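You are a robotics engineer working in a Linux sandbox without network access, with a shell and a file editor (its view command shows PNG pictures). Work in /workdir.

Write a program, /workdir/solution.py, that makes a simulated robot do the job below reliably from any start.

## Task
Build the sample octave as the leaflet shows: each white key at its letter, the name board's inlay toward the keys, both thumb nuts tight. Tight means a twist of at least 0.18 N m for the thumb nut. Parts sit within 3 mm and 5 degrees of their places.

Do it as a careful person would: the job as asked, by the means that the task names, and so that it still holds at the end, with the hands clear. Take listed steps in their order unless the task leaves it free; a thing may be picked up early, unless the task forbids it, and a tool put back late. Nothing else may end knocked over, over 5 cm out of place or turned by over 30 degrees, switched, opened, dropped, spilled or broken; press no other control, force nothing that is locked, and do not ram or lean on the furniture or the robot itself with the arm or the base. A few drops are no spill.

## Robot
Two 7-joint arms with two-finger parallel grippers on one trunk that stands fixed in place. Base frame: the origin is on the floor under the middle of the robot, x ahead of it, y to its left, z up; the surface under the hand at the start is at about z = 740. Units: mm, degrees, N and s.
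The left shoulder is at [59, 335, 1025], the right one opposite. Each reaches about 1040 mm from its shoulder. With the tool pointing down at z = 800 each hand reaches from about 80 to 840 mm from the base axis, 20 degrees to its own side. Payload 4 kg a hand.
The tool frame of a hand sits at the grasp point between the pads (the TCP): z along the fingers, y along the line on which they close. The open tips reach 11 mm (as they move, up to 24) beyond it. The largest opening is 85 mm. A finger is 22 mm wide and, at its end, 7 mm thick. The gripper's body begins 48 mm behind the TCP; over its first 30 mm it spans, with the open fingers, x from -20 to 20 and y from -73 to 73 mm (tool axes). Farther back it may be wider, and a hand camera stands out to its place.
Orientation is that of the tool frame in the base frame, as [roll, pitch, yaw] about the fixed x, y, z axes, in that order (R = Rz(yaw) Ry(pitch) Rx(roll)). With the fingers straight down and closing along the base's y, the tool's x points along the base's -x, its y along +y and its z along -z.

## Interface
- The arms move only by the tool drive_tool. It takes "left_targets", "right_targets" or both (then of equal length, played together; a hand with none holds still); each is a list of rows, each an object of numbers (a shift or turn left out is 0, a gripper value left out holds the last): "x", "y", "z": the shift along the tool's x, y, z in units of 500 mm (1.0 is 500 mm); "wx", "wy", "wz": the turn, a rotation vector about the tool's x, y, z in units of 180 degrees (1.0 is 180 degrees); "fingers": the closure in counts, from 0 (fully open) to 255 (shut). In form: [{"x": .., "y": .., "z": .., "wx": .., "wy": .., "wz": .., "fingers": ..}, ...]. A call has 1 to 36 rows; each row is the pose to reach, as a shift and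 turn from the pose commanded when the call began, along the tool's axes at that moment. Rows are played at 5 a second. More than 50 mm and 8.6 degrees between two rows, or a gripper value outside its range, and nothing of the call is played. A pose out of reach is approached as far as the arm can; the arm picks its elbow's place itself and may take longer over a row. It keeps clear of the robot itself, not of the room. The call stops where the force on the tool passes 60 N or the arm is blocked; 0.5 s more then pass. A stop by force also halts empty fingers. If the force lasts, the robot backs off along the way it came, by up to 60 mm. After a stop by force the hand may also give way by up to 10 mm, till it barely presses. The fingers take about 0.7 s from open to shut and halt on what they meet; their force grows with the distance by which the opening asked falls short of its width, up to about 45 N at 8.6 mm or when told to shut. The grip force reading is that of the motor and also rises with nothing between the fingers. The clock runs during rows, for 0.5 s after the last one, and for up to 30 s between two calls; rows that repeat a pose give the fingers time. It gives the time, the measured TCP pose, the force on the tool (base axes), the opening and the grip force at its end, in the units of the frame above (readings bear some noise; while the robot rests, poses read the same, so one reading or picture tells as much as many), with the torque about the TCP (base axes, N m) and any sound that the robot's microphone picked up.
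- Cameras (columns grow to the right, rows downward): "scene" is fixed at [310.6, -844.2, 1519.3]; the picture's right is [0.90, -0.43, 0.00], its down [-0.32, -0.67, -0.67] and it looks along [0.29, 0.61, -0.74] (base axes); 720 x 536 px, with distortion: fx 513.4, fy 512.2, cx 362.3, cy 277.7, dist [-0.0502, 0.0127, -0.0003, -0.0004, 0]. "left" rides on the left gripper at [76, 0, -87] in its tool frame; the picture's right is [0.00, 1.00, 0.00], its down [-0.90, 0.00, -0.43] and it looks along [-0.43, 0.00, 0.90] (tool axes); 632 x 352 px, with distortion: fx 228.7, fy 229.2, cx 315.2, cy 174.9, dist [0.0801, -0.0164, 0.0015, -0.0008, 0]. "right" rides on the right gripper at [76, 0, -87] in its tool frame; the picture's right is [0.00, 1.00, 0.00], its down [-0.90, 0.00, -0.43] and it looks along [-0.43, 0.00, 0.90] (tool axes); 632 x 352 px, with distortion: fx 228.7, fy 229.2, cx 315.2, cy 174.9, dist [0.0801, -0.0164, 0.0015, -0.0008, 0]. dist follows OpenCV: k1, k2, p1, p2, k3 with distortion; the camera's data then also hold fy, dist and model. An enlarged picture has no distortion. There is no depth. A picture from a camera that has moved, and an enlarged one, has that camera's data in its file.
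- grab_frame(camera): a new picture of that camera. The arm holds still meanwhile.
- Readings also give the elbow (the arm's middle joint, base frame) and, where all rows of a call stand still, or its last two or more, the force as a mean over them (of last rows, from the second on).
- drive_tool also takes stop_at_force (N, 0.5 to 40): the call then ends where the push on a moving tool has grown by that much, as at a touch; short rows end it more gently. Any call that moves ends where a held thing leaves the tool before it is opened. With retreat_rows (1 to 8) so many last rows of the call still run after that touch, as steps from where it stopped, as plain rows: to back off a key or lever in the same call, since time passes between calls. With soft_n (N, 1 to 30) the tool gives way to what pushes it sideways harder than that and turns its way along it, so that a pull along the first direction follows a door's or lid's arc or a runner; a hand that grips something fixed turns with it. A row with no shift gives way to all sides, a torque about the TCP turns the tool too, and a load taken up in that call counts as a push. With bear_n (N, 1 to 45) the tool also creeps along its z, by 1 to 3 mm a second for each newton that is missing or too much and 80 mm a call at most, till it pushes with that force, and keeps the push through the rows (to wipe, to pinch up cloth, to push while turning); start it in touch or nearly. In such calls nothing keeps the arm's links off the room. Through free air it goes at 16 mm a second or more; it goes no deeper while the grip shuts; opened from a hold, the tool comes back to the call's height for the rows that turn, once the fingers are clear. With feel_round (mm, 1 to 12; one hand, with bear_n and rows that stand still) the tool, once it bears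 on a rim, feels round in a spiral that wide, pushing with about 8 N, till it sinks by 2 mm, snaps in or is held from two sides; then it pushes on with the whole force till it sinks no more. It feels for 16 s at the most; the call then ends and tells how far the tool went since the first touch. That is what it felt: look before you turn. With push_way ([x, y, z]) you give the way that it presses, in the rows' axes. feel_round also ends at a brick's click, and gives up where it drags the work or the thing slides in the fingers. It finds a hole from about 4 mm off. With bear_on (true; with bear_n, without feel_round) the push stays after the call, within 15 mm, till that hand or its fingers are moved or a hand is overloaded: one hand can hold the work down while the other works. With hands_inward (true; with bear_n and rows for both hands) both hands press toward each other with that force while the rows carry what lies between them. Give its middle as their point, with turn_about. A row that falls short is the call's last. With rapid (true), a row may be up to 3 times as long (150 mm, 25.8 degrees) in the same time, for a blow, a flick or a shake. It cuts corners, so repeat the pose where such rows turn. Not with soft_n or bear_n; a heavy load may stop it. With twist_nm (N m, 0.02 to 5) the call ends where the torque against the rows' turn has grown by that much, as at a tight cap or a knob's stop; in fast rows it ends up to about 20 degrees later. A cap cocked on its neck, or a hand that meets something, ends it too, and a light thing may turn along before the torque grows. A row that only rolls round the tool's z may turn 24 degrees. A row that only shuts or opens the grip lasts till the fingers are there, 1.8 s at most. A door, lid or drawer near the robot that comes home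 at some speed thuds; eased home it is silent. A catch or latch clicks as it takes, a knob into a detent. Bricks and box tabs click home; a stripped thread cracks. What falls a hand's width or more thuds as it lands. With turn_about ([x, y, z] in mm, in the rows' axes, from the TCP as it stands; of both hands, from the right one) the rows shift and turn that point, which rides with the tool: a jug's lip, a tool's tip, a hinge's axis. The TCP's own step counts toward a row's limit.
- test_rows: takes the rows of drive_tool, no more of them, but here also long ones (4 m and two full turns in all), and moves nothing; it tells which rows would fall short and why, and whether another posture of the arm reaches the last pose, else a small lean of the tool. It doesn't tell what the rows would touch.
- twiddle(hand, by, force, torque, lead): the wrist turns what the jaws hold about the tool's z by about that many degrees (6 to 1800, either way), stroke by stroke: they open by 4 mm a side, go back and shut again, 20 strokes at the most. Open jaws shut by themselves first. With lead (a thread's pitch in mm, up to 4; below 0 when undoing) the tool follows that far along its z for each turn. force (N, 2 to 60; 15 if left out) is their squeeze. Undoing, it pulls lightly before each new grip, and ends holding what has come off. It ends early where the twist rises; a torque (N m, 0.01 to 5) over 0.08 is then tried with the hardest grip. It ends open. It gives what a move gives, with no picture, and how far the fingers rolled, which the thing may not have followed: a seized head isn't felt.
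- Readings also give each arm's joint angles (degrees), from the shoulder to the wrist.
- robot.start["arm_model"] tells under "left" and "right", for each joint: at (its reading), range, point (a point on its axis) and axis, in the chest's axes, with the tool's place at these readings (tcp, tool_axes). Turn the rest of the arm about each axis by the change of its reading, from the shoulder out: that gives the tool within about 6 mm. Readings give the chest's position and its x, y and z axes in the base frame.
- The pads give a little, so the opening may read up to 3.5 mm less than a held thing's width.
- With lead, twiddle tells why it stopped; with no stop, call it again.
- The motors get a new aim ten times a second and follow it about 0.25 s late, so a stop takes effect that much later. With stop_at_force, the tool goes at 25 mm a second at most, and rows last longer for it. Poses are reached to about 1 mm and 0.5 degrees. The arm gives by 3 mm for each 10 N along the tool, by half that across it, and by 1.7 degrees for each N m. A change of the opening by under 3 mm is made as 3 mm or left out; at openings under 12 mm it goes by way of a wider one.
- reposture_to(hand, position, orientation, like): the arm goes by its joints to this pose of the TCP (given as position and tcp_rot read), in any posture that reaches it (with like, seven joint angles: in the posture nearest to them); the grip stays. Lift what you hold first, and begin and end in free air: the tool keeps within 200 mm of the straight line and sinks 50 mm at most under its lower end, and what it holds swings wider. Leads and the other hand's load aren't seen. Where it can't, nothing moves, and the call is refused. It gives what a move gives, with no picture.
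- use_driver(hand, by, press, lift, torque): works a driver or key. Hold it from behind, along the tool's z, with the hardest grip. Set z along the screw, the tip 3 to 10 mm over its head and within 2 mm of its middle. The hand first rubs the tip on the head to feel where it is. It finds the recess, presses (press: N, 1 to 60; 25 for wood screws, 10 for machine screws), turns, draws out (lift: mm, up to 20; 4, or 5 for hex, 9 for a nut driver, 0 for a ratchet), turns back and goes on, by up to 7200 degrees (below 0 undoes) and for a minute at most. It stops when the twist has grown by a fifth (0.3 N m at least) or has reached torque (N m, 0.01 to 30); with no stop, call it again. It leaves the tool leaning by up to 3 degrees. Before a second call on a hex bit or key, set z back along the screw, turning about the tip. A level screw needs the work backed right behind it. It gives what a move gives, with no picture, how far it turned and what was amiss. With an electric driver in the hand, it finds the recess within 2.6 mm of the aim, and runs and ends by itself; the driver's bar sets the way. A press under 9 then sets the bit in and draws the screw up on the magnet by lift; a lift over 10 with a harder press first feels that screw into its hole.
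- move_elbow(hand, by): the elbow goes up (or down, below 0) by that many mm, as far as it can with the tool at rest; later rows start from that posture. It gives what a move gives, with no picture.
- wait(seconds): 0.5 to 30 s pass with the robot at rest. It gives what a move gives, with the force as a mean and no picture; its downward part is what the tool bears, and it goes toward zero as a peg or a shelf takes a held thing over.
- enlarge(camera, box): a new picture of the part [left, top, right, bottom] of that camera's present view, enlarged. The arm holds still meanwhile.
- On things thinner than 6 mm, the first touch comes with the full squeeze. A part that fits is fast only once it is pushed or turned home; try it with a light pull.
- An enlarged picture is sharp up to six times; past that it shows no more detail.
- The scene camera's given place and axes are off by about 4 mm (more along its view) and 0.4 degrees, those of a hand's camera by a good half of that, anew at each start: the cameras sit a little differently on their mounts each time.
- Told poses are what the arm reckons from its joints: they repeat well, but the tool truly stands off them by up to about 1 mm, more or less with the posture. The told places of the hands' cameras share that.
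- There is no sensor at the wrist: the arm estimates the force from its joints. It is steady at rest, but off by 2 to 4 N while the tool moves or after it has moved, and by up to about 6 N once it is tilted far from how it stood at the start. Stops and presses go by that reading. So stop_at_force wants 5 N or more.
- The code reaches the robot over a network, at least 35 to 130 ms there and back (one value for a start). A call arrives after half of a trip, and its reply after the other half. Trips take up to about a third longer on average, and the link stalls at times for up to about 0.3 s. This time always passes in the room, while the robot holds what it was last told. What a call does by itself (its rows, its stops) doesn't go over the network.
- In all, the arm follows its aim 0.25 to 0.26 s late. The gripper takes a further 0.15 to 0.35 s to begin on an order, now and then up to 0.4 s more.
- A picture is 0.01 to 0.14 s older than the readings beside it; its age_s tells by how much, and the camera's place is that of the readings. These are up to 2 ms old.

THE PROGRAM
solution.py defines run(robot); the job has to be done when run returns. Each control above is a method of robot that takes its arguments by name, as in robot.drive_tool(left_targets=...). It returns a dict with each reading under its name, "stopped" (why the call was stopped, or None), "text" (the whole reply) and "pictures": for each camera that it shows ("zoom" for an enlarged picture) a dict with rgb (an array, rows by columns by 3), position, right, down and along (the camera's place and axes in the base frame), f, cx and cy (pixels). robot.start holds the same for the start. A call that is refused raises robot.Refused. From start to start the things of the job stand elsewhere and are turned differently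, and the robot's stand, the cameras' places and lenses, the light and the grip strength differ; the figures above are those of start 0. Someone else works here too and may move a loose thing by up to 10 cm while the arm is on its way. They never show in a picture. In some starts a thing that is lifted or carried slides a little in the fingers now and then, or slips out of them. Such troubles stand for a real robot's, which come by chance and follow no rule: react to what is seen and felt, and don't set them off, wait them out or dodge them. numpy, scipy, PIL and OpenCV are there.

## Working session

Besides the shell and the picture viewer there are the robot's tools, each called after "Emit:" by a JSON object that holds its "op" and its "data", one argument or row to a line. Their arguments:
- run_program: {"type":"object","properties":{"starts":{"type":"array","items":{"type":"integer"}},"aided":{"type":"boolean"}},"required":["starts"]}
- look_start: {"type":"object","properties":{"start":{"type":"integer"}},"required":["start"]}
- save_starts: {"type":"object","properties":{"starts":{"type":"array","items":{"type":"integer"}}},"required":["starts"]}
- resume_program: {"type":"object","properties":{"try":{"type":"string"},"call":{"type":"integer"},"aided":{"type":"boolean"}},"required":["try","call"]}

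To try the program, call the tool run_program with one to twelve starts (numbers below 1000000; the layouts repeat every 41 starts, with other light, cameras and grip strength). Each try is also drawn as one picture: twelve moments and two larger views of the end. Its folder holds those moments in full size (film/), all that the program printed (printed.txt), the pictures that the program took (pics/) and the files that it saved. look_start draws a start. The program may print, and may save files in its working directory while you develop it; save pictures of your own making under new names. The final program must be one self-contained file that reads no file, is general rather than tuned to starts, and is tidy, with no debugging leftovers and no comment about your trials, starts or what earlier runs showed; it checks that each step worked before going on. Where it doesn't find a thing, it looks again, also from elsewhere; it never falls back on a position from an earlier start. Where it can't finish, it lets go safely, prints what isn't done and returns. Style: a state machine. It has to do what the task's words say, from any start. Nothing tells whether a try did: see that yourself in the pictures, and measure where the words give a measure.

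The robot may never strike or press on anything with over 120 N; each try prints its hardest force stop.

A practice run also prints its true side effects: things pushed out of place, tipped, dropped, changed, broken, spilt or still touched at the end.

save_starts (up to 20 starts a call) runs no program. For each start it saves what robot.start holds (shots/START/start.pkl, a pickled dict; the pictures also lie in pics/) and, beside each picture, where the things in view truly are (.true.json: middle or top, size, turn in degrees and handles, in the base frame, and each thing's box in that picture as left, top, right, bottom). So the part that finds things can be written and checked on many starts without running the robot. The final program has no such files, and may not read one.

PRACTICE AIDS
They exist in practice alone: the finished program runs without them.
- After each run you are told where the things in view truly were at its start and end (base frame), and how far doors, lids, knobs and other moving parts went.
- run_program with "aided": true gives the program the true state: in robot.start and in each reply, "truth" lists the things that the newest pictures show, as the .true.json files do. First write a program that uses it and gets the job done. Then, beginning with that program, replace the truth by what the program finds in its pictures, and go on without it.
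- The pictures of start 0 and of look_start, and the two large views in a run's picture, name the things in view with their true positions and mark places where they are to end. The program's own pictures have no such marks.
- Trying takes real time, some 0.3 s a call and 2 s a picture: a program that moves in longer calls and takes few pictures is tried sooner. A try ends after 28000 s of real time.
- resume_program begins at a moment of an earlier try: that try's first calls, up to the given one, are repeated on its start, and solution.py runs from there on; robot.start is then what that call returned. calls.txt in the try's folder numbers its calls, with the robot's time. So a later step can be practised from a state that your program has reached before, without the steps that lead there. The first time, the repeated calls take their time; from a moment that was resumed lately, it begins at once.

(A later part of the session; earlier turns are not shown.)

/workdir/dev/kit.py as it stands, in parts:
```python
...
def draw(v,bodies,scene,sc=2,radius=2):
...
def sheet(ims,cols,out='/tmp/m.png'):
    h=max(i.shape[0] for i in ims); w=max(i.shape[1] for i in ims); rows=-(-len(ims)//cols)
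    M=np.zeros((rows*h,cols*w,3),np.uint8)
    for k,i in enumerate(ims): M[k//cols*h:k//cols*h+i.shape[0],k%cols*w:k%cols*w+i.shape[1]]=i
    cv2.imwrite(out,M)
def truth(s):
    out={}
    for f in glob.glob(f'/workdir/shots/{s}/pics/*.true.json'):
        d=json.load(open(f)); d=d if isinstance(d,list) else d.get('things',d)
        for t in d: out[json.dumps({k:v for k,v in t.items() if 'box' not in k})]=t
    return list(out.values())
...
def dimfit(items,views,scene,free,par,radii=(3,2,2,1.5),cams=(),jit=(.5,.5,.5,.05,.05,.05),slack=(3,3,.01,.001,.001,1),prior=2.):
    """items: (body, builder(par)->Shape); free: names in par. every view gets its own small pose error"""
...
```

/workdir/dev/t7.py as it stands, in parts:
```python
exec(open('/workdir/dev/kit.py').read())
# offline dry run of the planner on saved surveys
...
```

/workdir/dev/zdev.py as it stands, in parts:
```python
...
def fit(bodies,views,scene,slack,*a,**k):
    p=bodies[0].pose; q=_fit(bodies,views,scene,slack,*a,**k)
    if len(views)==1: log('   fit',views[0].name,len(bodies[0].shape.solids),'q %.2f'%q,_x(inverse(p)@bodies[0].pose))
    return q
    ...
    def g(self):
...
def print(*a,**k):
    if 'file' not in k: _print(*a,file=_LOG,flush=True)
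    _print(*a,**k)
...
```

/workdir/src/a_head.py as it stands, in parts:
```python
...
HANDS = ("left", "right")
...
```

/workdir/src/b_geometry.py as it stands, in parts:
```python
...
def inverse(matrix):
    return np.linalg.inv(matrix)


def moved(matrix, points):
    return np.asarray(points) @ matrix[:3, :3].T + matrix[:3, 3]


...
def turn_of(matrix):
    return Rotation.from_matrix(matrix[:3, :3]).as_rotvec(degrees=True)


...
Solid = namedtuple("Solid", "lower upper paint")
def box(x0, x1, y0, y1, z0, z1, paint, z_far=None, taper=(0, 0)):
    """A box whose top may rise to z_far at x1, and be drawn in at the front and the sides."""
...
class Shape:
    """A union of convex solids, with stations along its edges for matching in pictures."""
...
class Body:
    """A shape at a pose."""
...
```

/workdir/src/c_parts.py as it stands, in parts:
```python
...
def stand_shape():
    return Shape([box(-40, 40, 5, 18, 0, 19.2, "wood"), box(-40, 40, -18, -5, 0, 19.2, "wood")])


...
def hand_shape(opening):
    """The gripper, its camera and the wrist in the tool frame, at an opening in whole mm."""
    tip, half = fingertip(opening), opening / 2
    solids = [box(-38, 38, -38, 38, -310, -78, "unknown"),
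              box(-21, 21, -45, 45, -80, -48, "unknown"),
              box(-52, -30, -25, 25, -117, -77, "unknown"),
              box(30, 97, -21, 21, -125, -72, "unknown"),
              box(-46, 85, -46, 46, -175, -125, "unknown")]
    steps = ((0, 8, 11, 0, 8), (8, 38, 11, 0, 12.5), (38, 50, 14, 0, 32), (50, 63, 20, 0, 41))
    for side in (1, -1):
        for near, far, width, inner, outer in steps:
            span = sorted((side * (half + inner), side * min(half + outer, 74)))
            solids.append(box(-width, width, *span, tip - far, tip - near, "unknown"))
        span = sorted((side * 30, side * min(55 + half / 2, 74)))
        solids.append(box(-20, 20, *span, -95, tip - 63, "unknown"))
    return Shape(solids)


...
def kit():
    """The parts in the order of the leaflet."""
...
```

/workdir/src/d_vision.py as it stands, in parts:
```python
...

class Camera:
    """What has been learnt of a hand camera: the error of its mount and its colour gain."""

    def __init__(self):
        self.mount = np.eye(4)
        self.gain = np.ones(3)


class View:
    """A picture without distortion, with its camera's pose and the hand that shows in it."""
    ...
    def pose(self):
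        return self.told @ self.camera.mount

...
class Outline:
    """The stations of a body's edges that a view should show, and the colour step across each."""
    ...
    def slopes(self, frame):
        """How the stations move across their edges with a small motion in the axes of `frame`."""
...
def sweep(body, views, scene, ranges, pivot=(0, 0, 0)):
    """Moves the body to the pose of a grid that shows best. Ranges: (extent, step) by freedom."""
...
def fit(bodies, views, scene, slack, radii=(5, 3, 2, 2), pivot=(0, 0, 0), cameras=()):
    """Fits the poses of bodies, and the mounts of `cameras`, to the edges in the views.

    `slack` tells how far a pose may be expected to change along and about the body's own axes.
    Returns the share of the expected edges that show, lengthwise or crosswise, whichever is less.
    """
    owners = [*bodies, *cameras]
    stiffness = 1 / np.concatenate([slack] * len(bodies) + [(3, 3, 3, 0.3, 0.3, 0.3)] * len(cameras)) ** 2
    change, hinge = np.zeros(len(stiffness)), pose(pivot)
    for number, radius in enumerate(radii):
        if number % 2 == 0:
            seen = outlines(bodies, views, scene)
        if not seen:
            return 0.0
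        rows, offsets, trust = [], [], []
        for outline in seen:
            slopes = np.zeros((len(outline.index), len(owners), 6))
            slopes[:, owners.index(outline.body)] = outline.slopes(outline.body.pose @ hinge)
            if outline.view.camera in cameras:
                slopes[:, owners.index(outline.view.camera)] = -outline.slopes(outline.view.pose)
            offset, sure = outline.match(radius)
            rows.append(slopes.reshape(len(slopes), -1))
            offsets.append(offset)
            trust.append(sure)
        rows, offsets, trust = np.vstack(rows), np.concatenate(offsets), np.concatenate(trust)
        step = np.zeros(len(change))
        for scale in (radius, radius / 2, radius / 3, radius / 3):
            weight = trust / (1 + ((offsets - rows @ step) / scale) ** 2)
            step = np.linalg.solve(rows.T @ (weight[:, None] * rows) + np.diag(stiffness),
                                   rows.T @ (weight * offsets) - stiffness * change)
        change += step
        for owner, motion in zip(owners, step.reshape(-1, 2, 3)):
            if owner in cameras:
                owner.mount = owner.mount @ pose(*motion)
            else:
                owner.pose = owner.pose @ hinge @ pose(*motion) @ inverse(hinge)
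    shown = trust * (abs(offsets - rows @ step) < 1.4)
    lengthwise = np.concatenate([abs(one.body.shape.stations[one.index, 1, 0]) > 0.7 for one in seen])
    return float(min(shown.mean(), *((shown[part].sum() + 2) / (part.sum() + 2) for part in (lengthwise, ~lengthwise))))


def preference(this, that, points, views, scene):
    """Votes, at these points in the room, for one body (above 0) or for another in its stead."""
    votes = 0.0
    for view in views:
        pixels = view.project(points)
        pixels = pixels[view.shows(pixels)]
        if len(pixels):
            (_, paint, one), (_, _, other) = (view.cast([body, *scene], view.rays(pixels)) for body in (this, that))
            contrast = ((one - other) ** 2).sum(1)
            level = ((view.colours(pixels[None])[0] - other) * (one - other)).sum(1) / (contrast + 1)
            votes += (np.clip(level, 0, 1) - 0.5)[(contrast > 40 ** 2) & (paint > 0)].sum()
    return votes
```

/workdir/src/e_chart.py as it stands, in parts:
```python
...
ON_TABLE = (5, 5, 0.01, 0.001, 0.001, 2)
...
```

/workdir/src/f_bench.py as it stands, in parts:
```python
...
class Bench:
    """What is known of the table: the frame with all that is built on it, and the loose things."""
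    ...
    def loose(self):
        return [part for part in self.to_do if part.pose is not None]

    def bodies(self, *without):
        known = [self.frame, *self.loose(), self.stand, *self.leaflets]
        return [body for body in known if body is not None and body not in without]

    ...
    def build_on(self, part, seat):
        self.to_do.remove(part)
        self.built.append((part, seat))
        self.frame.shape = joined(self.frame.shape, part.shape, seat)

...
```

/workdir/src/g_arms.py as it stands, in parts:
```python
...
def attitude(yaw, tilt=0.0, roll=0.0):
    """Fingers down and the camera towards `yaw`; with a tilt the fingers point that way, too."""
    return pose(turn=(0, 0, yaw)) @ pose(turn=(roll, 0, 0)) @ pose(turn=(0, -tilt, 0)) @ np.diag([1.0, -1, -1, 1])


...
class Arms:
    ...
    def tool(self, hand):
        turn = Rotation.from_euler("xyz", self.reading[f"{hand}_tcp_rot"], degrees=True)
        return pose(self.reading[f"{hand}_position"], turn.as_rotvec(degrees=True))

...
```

```bash
cd /workdir; cat >> dev/kit.py <<'E'
def load(run,n):
    """a view of a dev run with the bench as it was known then"""
    run=glob.glob(f'/workdir/runs/{run}*')[0] if not run.startswith('/') else run
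    d=pickle.load(open(f'{run}/v{n:03d}.pkl','rb')); p=d['pic']; p['rgb']=cv2.imread(f'{run}/v{n:03d}.png')[:,:,::-1].copy()
    c=Camera(); c.mount,c.gain=d['mount'],d['gain']
    v=View(p,c,Body(hand_shape(round(d['opening'])),d['tool'])); v.rgb=p['rgb']; v.name=f'{os.path.basename(run)}/{n}'; v.d=d; v.tool=d['tool']
    return v
def bench_of(d):
    b=Bench(); b.frame.pose=d['frame']; b.parts=parts={p.name:p for p in b.to_do}
    for n,T in d['loose'].items(): parts[n].pose=T
    for n,s in d['built']: parts[n].pose=d['frame']@s; b.build_on(parts[n],s)
    b.stand=None if d['stand'] is None else Body(stand_shape(),d['stand'])
    b.leaflets=[Body(Shape([box(-h[0],h[0],-h[1],h[1],0,h[2],'unknown')]),T) for h,T in d['leaflets']]
    return b
def show(run,n,sc=1.5):
    v=load(run,n); st=v.d['state']; b=bench_of(st)
    if st['hold'] is not None: b.parts[st['transfer'][0]].pose=v.tool@inverse(st['hold'])
    return draw(v,b.bodies(),b.bodies(),sc)
E
cat > dev/show.py <<'E'
import sys
exec(open('/workdir/dev/kit.py').read())
cols=int(sys.argv[1]); sc=float(sys.argv[2]); ims=[]
for a in sys.argv[3:]:
    r,ns=a.split(':')
    for n in ns.split(','):
        if n.endswith('r'):
            v=load(r,int(n[:-1])); im=cv2.resize(v.rgb[:,:,::-1],None,fx=sc,fy=sc,interpolation=cv2.INTER_CUBIC); cv2.putText(im,v.name,(4,16),0,.6,(0,255,255),1); ims.append(im)
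        else: ims.append(show(r,int(n),sc))
sheet(ims,cols)
E
python3 dev/show.py 2 1.2 016_start3:33 016_start5:33,39,37
```

```text
(no output)
```

View /tmp/m.png

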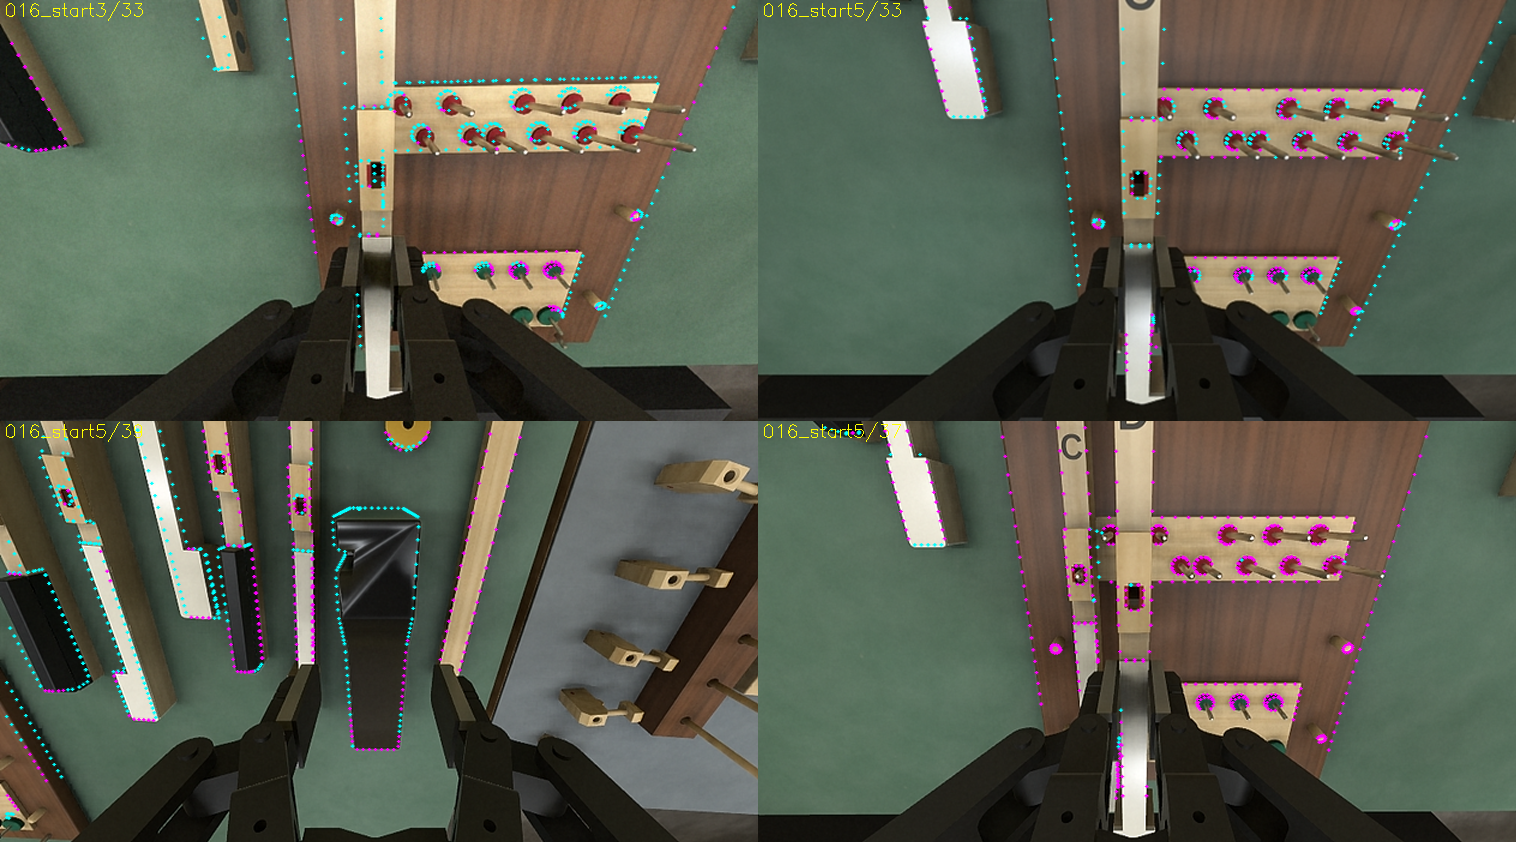

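```bash
cd /workdir; cat > /tmp/a.py <<'E'
exec(open('/workdir/dev/kit.py').read())
ims=[]
for r,n in (('016_start3',25),('016_start5',26),('016_start16',29)):
    v=load(r,n); print(v.rgb.shape,v.focal,v.d['opening'],v.d['hand'])
    ims.append(draw(v,[bench_of(v.d['state']).frame],[],.8))
import pickle
p=pickle.load(open('/workdir/shots/3/start.pkl','rb'))
for h in('left','right'):
    im=p['pictures'][h]['rgb'][190:310,190:440,::-1]; ims.append(cv2.resize(np.uint8(255*(im/255.)**.55),None,fx=2.5,fy=2.5,interpolation=cv2.INTER_CUBIC))
v=load('016_start3',30); im=v.rgb[170:340,170:460,::-1]; ims.append(cv2.resize(np.uint8(255*(im/255.)**.55),None,fx=2.1,fy=2.1,interpolation=cv2.INTER_CUBIC))
sheet(ims,2)
E
python3 /tmp/a.py
```

```text
(351, 632, 3) 309.8 85.3 left
(351, 632, 3) 309.8 85.1 left
(351, 632, 3) 309.8 85.2 right
```

View /tmp/m.png

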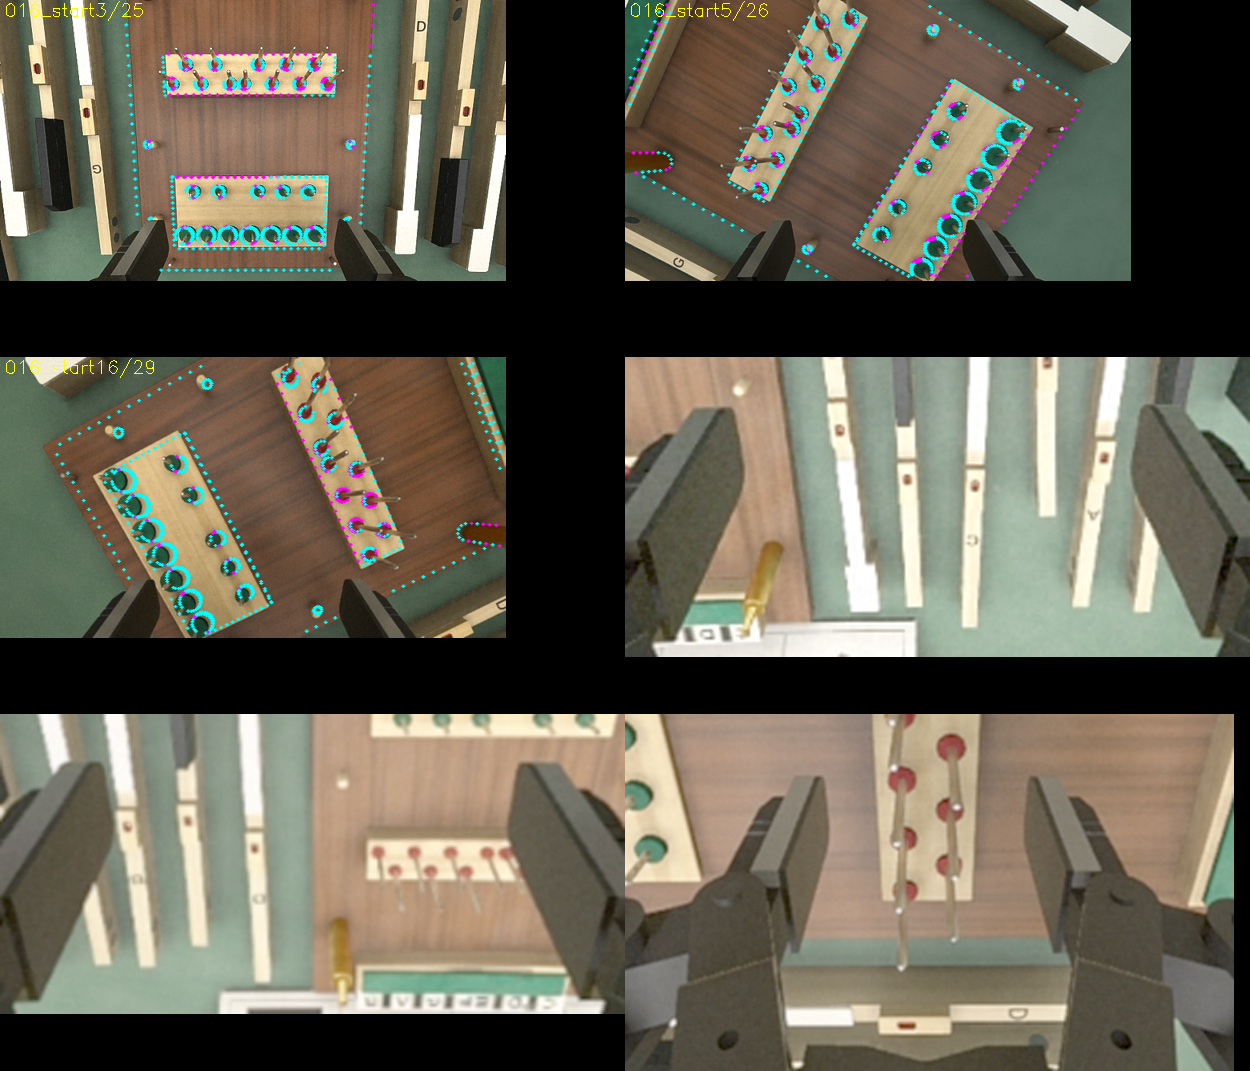

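```bash
cd /workdir; python3 - <<'E'
p='src/c_parts.py'; s=open(p).read()
s=s.replace("""    steps = ((0, 8, 11, 0, 8), (8, 38, 11, 0, 12.5), (38, 50, 14, 0, 32), (50, 63, 20, 0, 41))
    for side in (1, -1):
        for near, far, width, inner, outer in steps:
            span = sorted((side * (half + inner), side * min(half + outer, 74)))
            solids.append(box(-width, width, *span, tip - far, tip - near, "unknown"))
""","""    steps = ((0, 38, 11, 0, 7.5, "black"), (8, 38, 10, 7.5, 12.5, "unknown"),
             (38, 50, 14, 0, 32, "unknown"), (50, 63, 20, 0, 41, "unknown"))
    for side in (1, -1):
        for near, far, width, inner, outer, paint in steps:
            span = sorted((side * (half + inner), side * min(half + outer, 74)))
            solids.append(box(-width, width, *span, tip - far, tip - near, paint))
""")
open(p,'w').write(s)
E
cat > /tmp/a.py <<'E'
exec(open('/workdir/dev/kit.py').read())
out=[];ims=[]
for s in range(20):
    st=pickle.load(open(f'/workdir/shots/{s}/start.pkl','rb'))
    for h in HANDS:
        p=dict(st['pictures'][h]); j=json.load(open(f'/workdir/shots/{s}/pics/000_{h}.json'))
        if s==0 and h=='left': print({k:v for k,v in p.items() if k!='rgb'})
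        K=np.array([[p['f'],0,p['cx']],[0,p['fy'],p['cy']],[0,0,1]]); K2=K.copy(); K2[1,1]=p['f']
        p['rgb']=cv2.undistort(p['rgb'],K,np.array(p['dist']),None,K2)
        T=pose(st[h+'_position'],Rotation.from_euler('xyz',st[h+'_tcp_rot'],degrees=True).as_rotvec(degrees=True))
        v=View(p,Camera(),Body(hand_shape(85),T)); v.rgb=p['rgb']; v.name=f'{s}{h}'
        b=v.hand
        sweep(b,[v],[],{0:(8,1),1:(6,1),2:(8,1)})
        q=fit([b],[v],[],(4,4,4,.01,.01,.01))
        d=(inverse(v.told)[:3,:3]@(b.pose-T)[:3,3]); out.append([*d,q,len(Outline(b,v,[]).index)])
        if len(ims)<6: ims.append(draw(v,[b],[],3)[570:950,560:1340])
out=np.array(out); print(out.round(1).T); g=out[:,3]>.7; print(g.sum(),out[g].mean(0),out[g].std(0))
sheet(ims,2)
E
python3 /tmp/a.py
```

```text
{'position': array([ 426.8,  207.8, 1145.6]), 'right': array([0., 1., 0.]), 'down': array([ 0.9 , -0.  ,  0.43]), 'along': array([ 0.43,  0.  , -0.9 ]), 'f': 228.7, 'cx': 315.2, 'cy': 174.9, 'fy': 229.2, 'dist': array([ 0.08, -0.02,  0.  , -0.  ,  0.  ]), 'model': 'radial', 'age_s': 0.033}
[[ 1.   1.5 -0.1 -0.9  0.5 -1.1 -1.4 -0.2 -1.4  0.7  2.  -1.6  2.3 -1.9 -1.6 -1.5 -2.2  0.6  0.5 -1.8 -0.7 -0.9  1.6 -2.3  1.7 -2.9 -1.2  1.5 -0.7  0.6  3.  -1.8 -2.1
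  -0.8  1.5 -1.3 -0.2 -0.6  2.8  0.8]
 [ 1.  -0.6 -1.7 -2.1 -3.  -1.2 -0.6 -1.  -3.3 -1.2  0.1  0.4 -2.3  0.2 -1.3  0.9  0.4  0.  -3.   1.1 -0.   1.6 -0.6  1.2  1.7  0.3 -3.6  1.7 -1.4 -1.4 -0.7 -2.6  0.8
  -1.2  1.2 -0.3  0.7 -1.9  1.2  0.9]
 [-3.2  1.8 -1.9 -0.3  1.8 -0.8  3.3  0.7 -1.4  7.1  2.4 -1.2 -1.1 -1.4 -0.9  0.9 -2.6 -4.8 -1.3 -3.  -0.2 -1.  -0.1 -2.9  2.2 -3.  -0.2 -1.3  2.1  0.1 -1.1 -3.7  1.9
  -7.2 -1.9 -2.9  1.3  8.3  1.1 -2.6]
 [ 0.7  0.7  0.7  0.6  0.6  0.7  0.7  0.7  0.6  0.7  0.6  0.7  0.7  0.7  0.7  0.7  0.6  0.7  0.5  0.8  0.6  0.8  0.7  0.6  0.8  0.7  0.7  0.5  0.7  0.6  0.6  0.7  0.7
   0.7  0.7  0.7  0.7  0.8  0.7  0.7]
 [34.  32.  34.  32.  32.  34.  32.  32.  32.  32.  34.  34.  32.  34.  34.  34.  34.  34.  34.  34.  34.  34.  34.  34.  34.  34.  32.  34.  34.  32.  34.  34.  34.
  34.  34.  34.  34.  32.  34.  34. ]]
14 [-0.76 -0.28 -0.16  0.74 33.57] [1.05 1.57 3.21 0.03 0.82]
```

View /tmp/m.png

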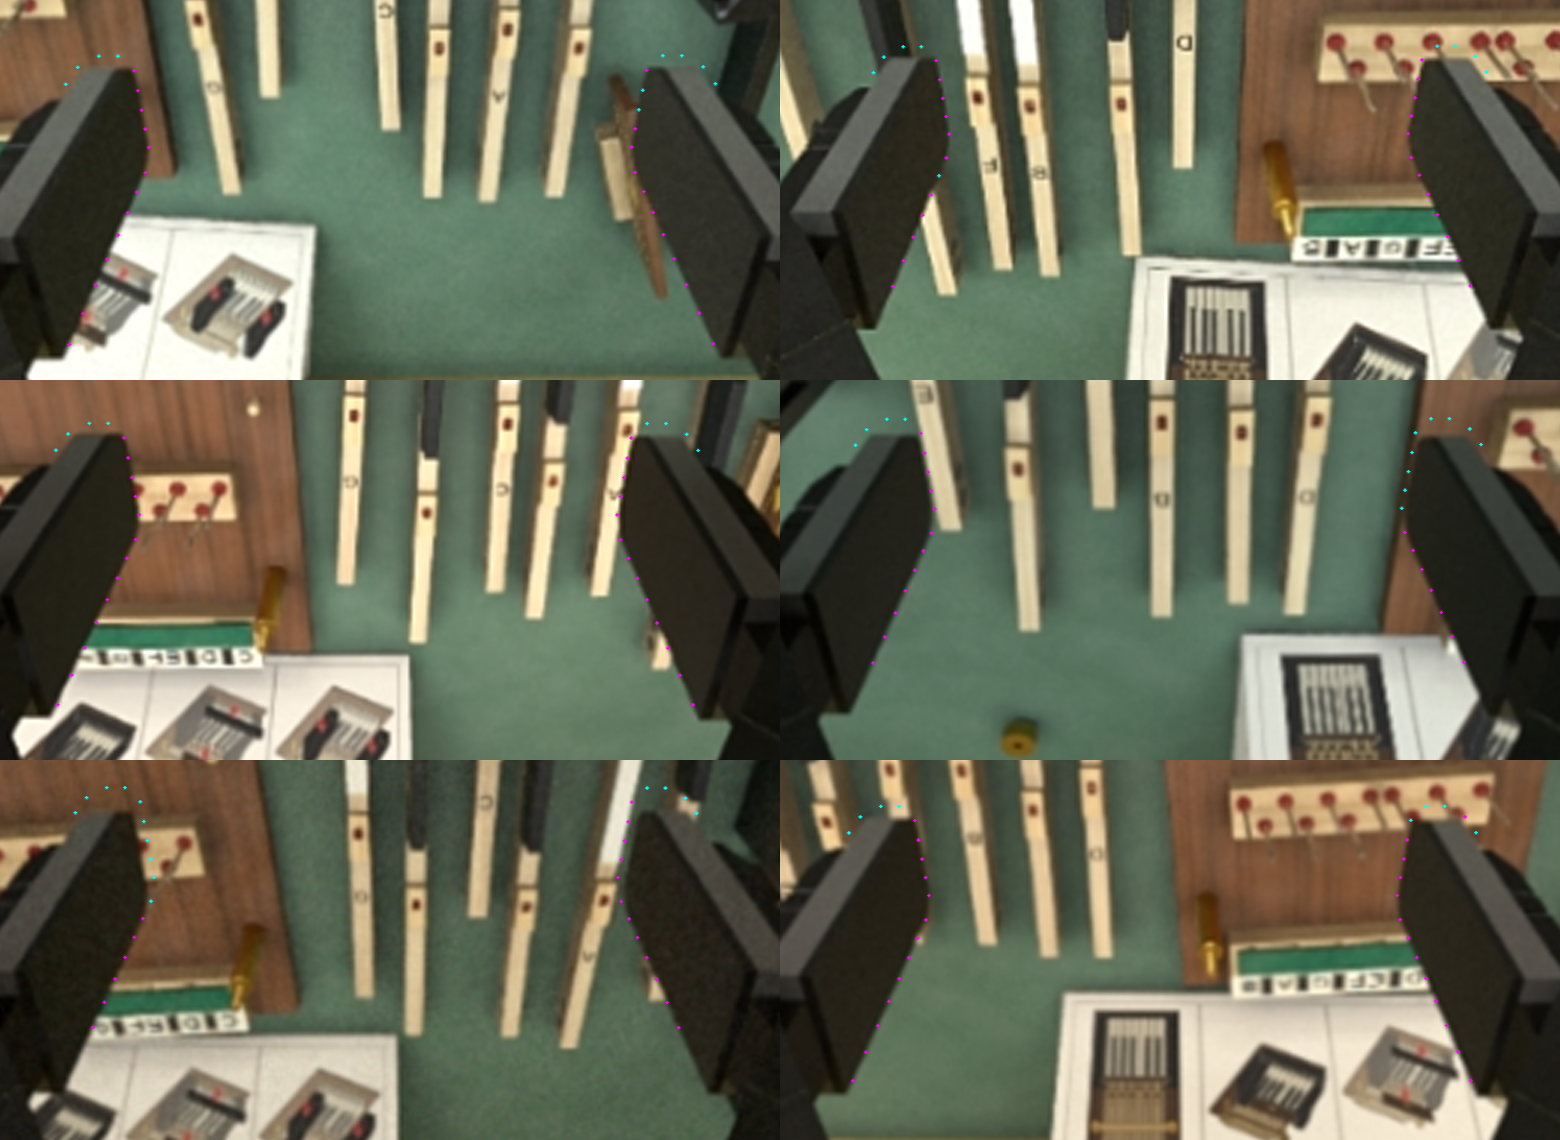

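```bash
cd /workdir; cat > /tmp/a.py <<'E'
exec(open('/workdir/dev/kit.py').read())
T0=pose((500,0,1050))@attitude(0)
def mk(p):
    S=[]
    for side in(1,-1):
        w,t,c,d=p['w'],p['t'],p['c'],p['d']
        ring=[(w,t-36),(-w,t-36),(-w,t-d),(-w+c,t),(w-c,t),(w,t-d)]
        ys=sorted((side*p['h'],side*(p['h']+p['th'])))
        S.append(Solid(*[np.array([(x,y,z) for x,z in ring]) for y in ys],'black'))
        ys=sorted((side*(p['h']+p['th']),side*(p['h']+13)))
        S.append(box(-10,10,*ys,t-38,t-8,'unknown'))
        ys=sorted((side*(p['h']-1),side*(p['h']+30)))
        S.append(box(-14,14,*ys,t-60,t-35,'unknown'))
    return Shape(S)
par=dict(w=11,t=11,c=2.5,d=2.5,h=42.6,th=7)
b=Body(mk(par),T0); views=[]
for s in range(20):
    st=pickle.load(open(f'/workdir/shots/{s}/start.pkl','rb'))
    for h in HANDS:
        p=dict(st['pictures'][h])
        K=np.array([[p['f'],0,p['cx']],[0,p['fy'],p['cy']],[0,0,1]]); K2=K.copy(); K2[1,1]=p['f']
        p['rgb']=cv2.undistort(p['rgb'],K,np.array(p['dist']),None,K2)
        T=pose(st[h+'_position'],Rotation.from_euler('xyz',st[h+'_tcp_rot'],degrees=True).as_rotvec(degrees=True))
        v=View(p,Camera(),Body(Shape([box(0,1,0,1,0,1,'unknown')]),np.eye(4))); v.rgb=p['rgb']; v.name=f'{s}{h}'
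        v.told=T0@inverse(T)@v.told; v.t0=v.told.copy()
        b.pose=T0; sweep(b,[v],[],{0:(8,1),1:(6,1),2:(8,1)}); fit([b],[v],[],(4,4,4,.01,.01,.01))
        v.told=T0@inverse(b.pose)@v.told; views.append(v)
print((inverse(T0)@views[0].t0).round(3),(inverse(T0)@views[7].t0).round(3))
b.pose=T0
for it in range(3):
    par=dimfit([(b,mk)],views,[],['c','d','th','w'],par,jit=(2,2,3,.01,.01,.01),slack=(.001,)*6,prior=1.)
    D=np.array([(inverse(v.t0)@v.told)[:3,3] for v in views]); print(D.mean(0),D.std(0))
sheet([draw(v,[b],[],3)[570:950,560:1340] for v in views[:4]],2)
E
python3 /tmp/a.py
```

```text
[[ -0.    -0.9   -0.43  74.8 ]
 [  1.    -0.     0.     0.49]
 [ -0.    -0.43   0.9  -86.8 ]
 [  0.     0.     0.     1.  ]] [[  0.    -0.9   -0.43  75.85]
 [  1.     0.     0.     0.35]
 [ -0.    -0.43   0.9  -87.67]
 [  0.     0.     0.     1.  ]]
n 1228 good 0.83 med 0.12
c=2.31(0.12)  d=3.24(0.18)  th=6.67(0.11)  w=10.79(0.06)
[0.22 0.27 0.06] [1.52 1.33 2.77]
n 1489 good 0.8 med 0.13
c=2.44(0.09)  d=3.59(0.14)  th=6.46(0.09)  w=10.93(0.05)
[0.22 0.4  0.1 ] [1.52 1.32 2.78]
n 1467 good 0.81 med 0.13
c=2.50(0.09)  d=3.66(0.14)  th=6.43(0.09)  w=10.95(0.05)
[0.23 0.42 0.11] [1.52 1.32 2.77]
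```

View /tmp/m.png

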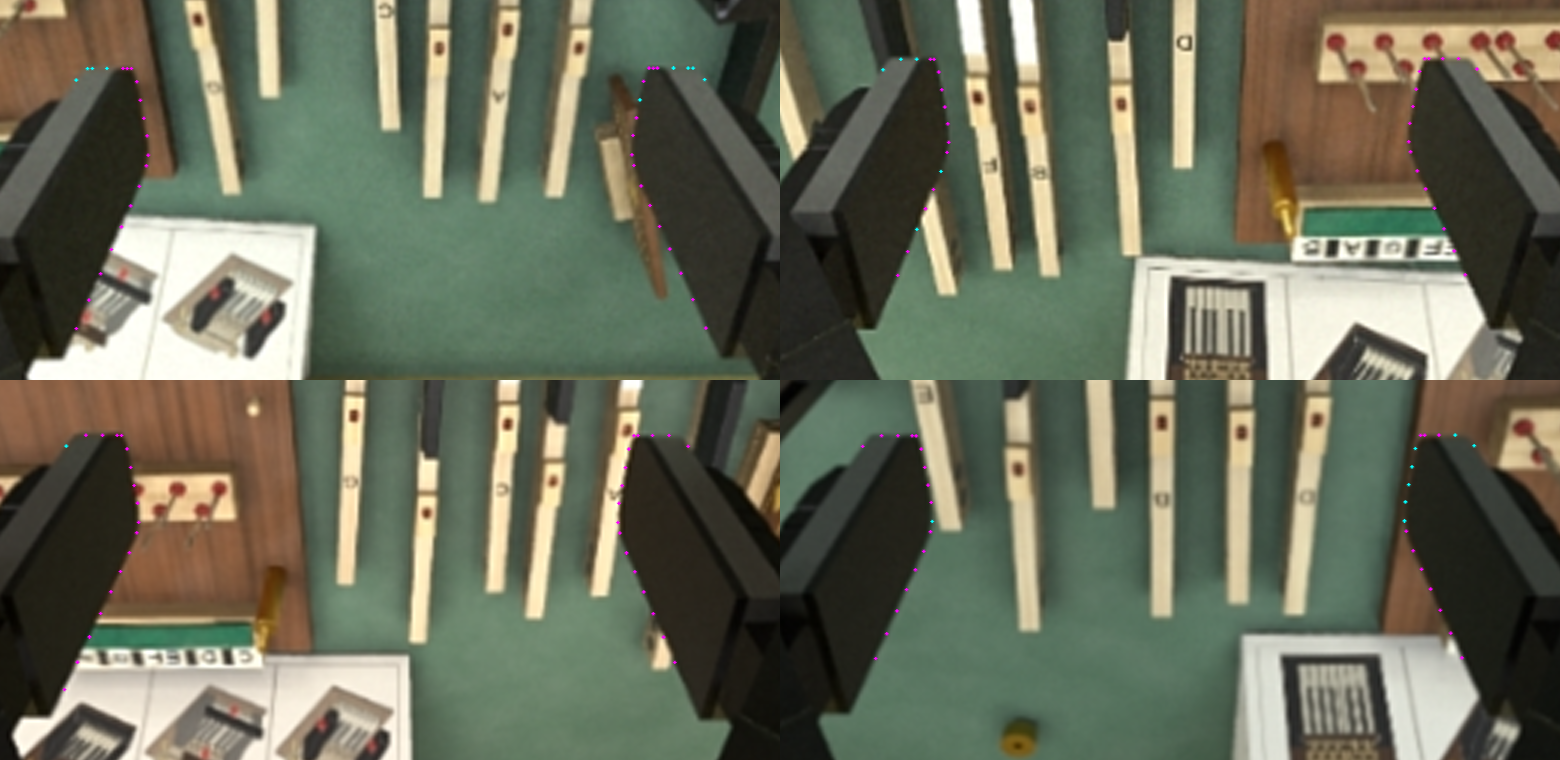

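```bash
cd /workdir; python3 - <<'E'
p='src/c_parts.py'; s=open(p).read()
s=s.replace("""    steps = ((0, 38, 11, 0, 7.5, "black"), (8, 38, 10, 7.5, 12.5, "unknown"),
             (38, 50, 14, 0, 32, "unknown"), (50, 63, 20, 0, 41, "unknown"))
    for side in (1, -1):
        for near, far, width, inner, outer, paint in steps:
            span = sorted((side * (half + inner), side * min(half + outer, 74)))
            solids.append(box(-width, width, *span, tip - far, tip - near, paint))
""","""    pad = ((11, 36), (-11, 36), (-11, 3.6), (-8.5, 0), (8.5, 0), (11, 3.6))
    links = ((8, 38, 10, 6.5, 13), (35, 50, 14, 0, 32), (50, 63, 20, 0, 41))
    for side in (1, -1):
        faces = sorted((side * half, side * (half + 6.5)))
        solids.append(Solid(*(np.array([(x, y, tip - back) for x, back in pad]) for y in faces), "black"))
        for near, far, width, inner, outer in links:
            span = sorted((side * (half + inner), side * min(half + outer, 74)))
            solids.append(box(-width, width, *span, tip - far, tip - near, "unknown"))
""")
open(p,'w').write(s)
p='src/d_vision.py'; s=open(p).read()
s=s.replace('''    stiffness = 1 / np.concatenate([slack] * len(bodies) + [(3, 3, 3, 0.3, 0.3, 0.3)] * len(cameras)) ** 2
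    change, hinge = np.zeros(len(stiffness)), pose(pivot)
''','''    stiffness = 1 / np.concatenate([slack] * len(bodies) + [CAMERA_SLACK] * len(cameras)) ** 2
    change, hinge, pads = np.zeros(len(stiffness)), pose(pivot), pose(PADS_FROM_CAMERA)
''').replace("-outline.slopes(outline.view.pose)","-outline.slopes(outline.view.pose @ pads)").replace("owner.mount = owner.mount @ pose(*motion)","owner.mount = owner.mount @ pads @ pose(*motion) @ inverse(pads)")
s=s.replace('''class Camera:
''','''PADS_FROM_CAMERA = (0, 29, 115)
CAMERA_SLACK = (0.01, 0.01, 0.01, 0.03, 0.03, 0.03)


class Camera:
''')
s=s.replace('''def preference(''','''def align_camera(view):
    """Shifts the camera's mount until the finger pads show where they are; returns how well they do."""
    pads = Body(view.hand.shape, view.hand.pose)
    hand, view.hand = view.hand, pads
    sweep(pads, [view], [], {0: (8, 1), 1: (6, 1), 2: (9, 1)})
    shown = fit([pads], [view], [], (4, 4, 4, 0.01, 0.01, 0.01))
    view.camera.mount = inverse(view.told) @ hand.pose @ inverse(pads.pose) @ view.pose
    return shown


def preference(''')
open(p,'w').write(s)
E
cat > /tmp/a.py <<'E'
exec(open('/workdir/dev/kit.py').read())
for s in (0,3,5,16):
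    st=pickle.load(open(f'/workdir/shots/{s}/start.pkl','rb')); cams={h:Camera() for h in HANDS}
    for h in HANDS:
        p=dict(st['pictures'][h])
        K=np.array([[p['f'],0,p['cx']],[0,p['fy'],p['cy']],[0,0,1]]); K2=K.copy(); K2[1,1]=p['f']
        p['rgb']=cv2.undistort(p['rgb'],K,np.array(p['dist']),None,K2)
        T=pose(st[h+'_position'],Rotation.from_euler('xyz',st[h+'_tcp_rot'],degrees=True).as_rotvec(degrees=True))
        print(s,h,round(align_camera(View(p,cams[h],Body(hand_shape(85),T))),2),cams[h].mount[:3,3])
    views=[load(f'016_start{s}',n) for n in range(1,25)]
    last=load(f'016_start{s}',30); b=bench_of(last.d['state'])
    for v in views: v.camera=cams[v.d['hand']]
    for h in HANDS: cams[h].gain=last.d['state']['cams'][h][1]
    m0={h:c.mount for h,c in cams.items()}
    tr=[t for t in truth(s) if 'frame' in json.dumps(t)][0]; 
    if s==0: print(tr)
    for sl in (None,0.015,0.03,0.1):
        for h in HANDS: cams[h].mount=m0[h]
        if sl: CAMERA_SLACK=(.01,.01,.01,sl,sl,sl)
        q=fit([b.frame],views,b.bodies(),ON_TABLE,(5,3,2,2),cameras=list(cams.values()) if sl else ())
        qs=[fit([p],views,b.bodies(),ON_TABLE) for p in b.loose()]
        print('  ',sl,'q %.2f parts %.3f'%(q,np.mean(qs)),moved(b.frame.pose,(168.5,0,0))[:2],[turn_of(c.mount) for c in cams.values()])
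E
python3 /tmp/a.py
```

```text
0 left 0.76 [-1.01 -0.94  3.01]
0 right 0.81 [-1.47  0.48 -1.87]
{'name': 'sample key frame', 'centre': [608.0, -74.0, 783.0], 'size': [250.0, 378.0, 87.0], 'yaw': -89.0, 'tilt': 0, 'foot_top_z': [740.0, 827.0], 'box': [21, 49, 245, 263]}
   None q 0.50 parts nan [607.73 -75.47] [array([0., 0., 0.]), array([ 0., -0., -0.])]
   0.015 q 0.82 parts nan [607.68 -74.27] [array([-0.03,  0.19,  0.05]), array([ 0.01, -0.16, -0.05])]
   0.03 q 0.85 parts nan [607.37 -74.25] [array([-0.13,  0.27,  0.03]), array([-0.04, -0.21, -0.08])]
   0.1 q 0.86 parts nan [605.6  -74.17] [array([-0.57,  0.34,  0.01]), array([-0.41, -0.26, -0.14])]
3 left 0.94 [ 1.37  0.43 -3.31]
3 right 0.7 [ 0.21  0.73 -0.59]
   None q 0.56 parts 0.727 [ 702.31 -114.25] [array([0., 0., 0.]), array([ 0., -0., -0.])]
   0.015 q 0.78 parts 0.836 [ 703.54 -115.57] [array([-0.22, -0.23,  0.08]), array([0.17, 0.19, 0.09])]
   0.03 q 0.84 parts 0.843 [ 703.38 -115.92] [array([-0.29, -0.32,  0.18]), array([0.23, 0.33, 0.05])]
   0.1 q 0.84 parts 0.844 [ 703.41 -116.45] [array([-0.25, -0.3 ,  0.3 ]), array([0.29, 0.48, 0.01])]
5 left 0.71 [-2.01 -0.19 -2.32]
5 right 0.88 [ 1.64 -0.24  1.16]
   None q 0.59 parts 0.814 [ 699.14 -110.2 ] [array([-0.,  0.,  0.]), array([-0.,  0.,  0.])]
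   0.015 q 0.81 parts 0.851 [ 699.7 -109.5] [array([-0.15,  0.1 ,  0.14]), array([ 0.11, -0.11, -0.  ])]
   0.03 q 0.86 parts 0.852 [ 699.11 -109.66] [array([-0.28,  0.16,  0.22]), array([ 0.05, -0.11, -0.04])]
   0.1 q 0.89 parts 0.820 [ 696.76 -110.16] [array([-0.75,  0.3 ,  0.33]), array([-0.42, -0.08, -0.08])]
16 left 0.77 [ 2.11 -0.83 -1.9 ]
16 right 0.8 [0.87 1.15 7.16]
   None q 0.57 parts nan [682.91  41.93] [array([0., 0., 0.]), array([0., 0., 0.])]
   0.015 q 0.69 parts nan [681.65  42.62] [array([-0.2 , -0.1 ,  0.02]), array([0.17, 0.09, 0.17])]
   0.03 q 0.83 parts nan [681.23  42.89] [array([-0.33, -0.17,  0.01]), array([0.23, 0.29, 0.28])]
   0.1 q 0.83 parts nan [680.64  41.6 ] [array([-0.48,  0.07,  0.06]), array([0.23, 0.61, 0.26])]
numpy/_core/fromnumeric.py:3860: RuntimeWarning: Mean of empty slice.
  return _methods._mean(a, axis=axis, dtype=dtype,
numpy/_core/_methods.py:144: RuntimeWarning: invalid value encountered in scalar divide
  ret = ret.dtype.type(ret / rcount)
```

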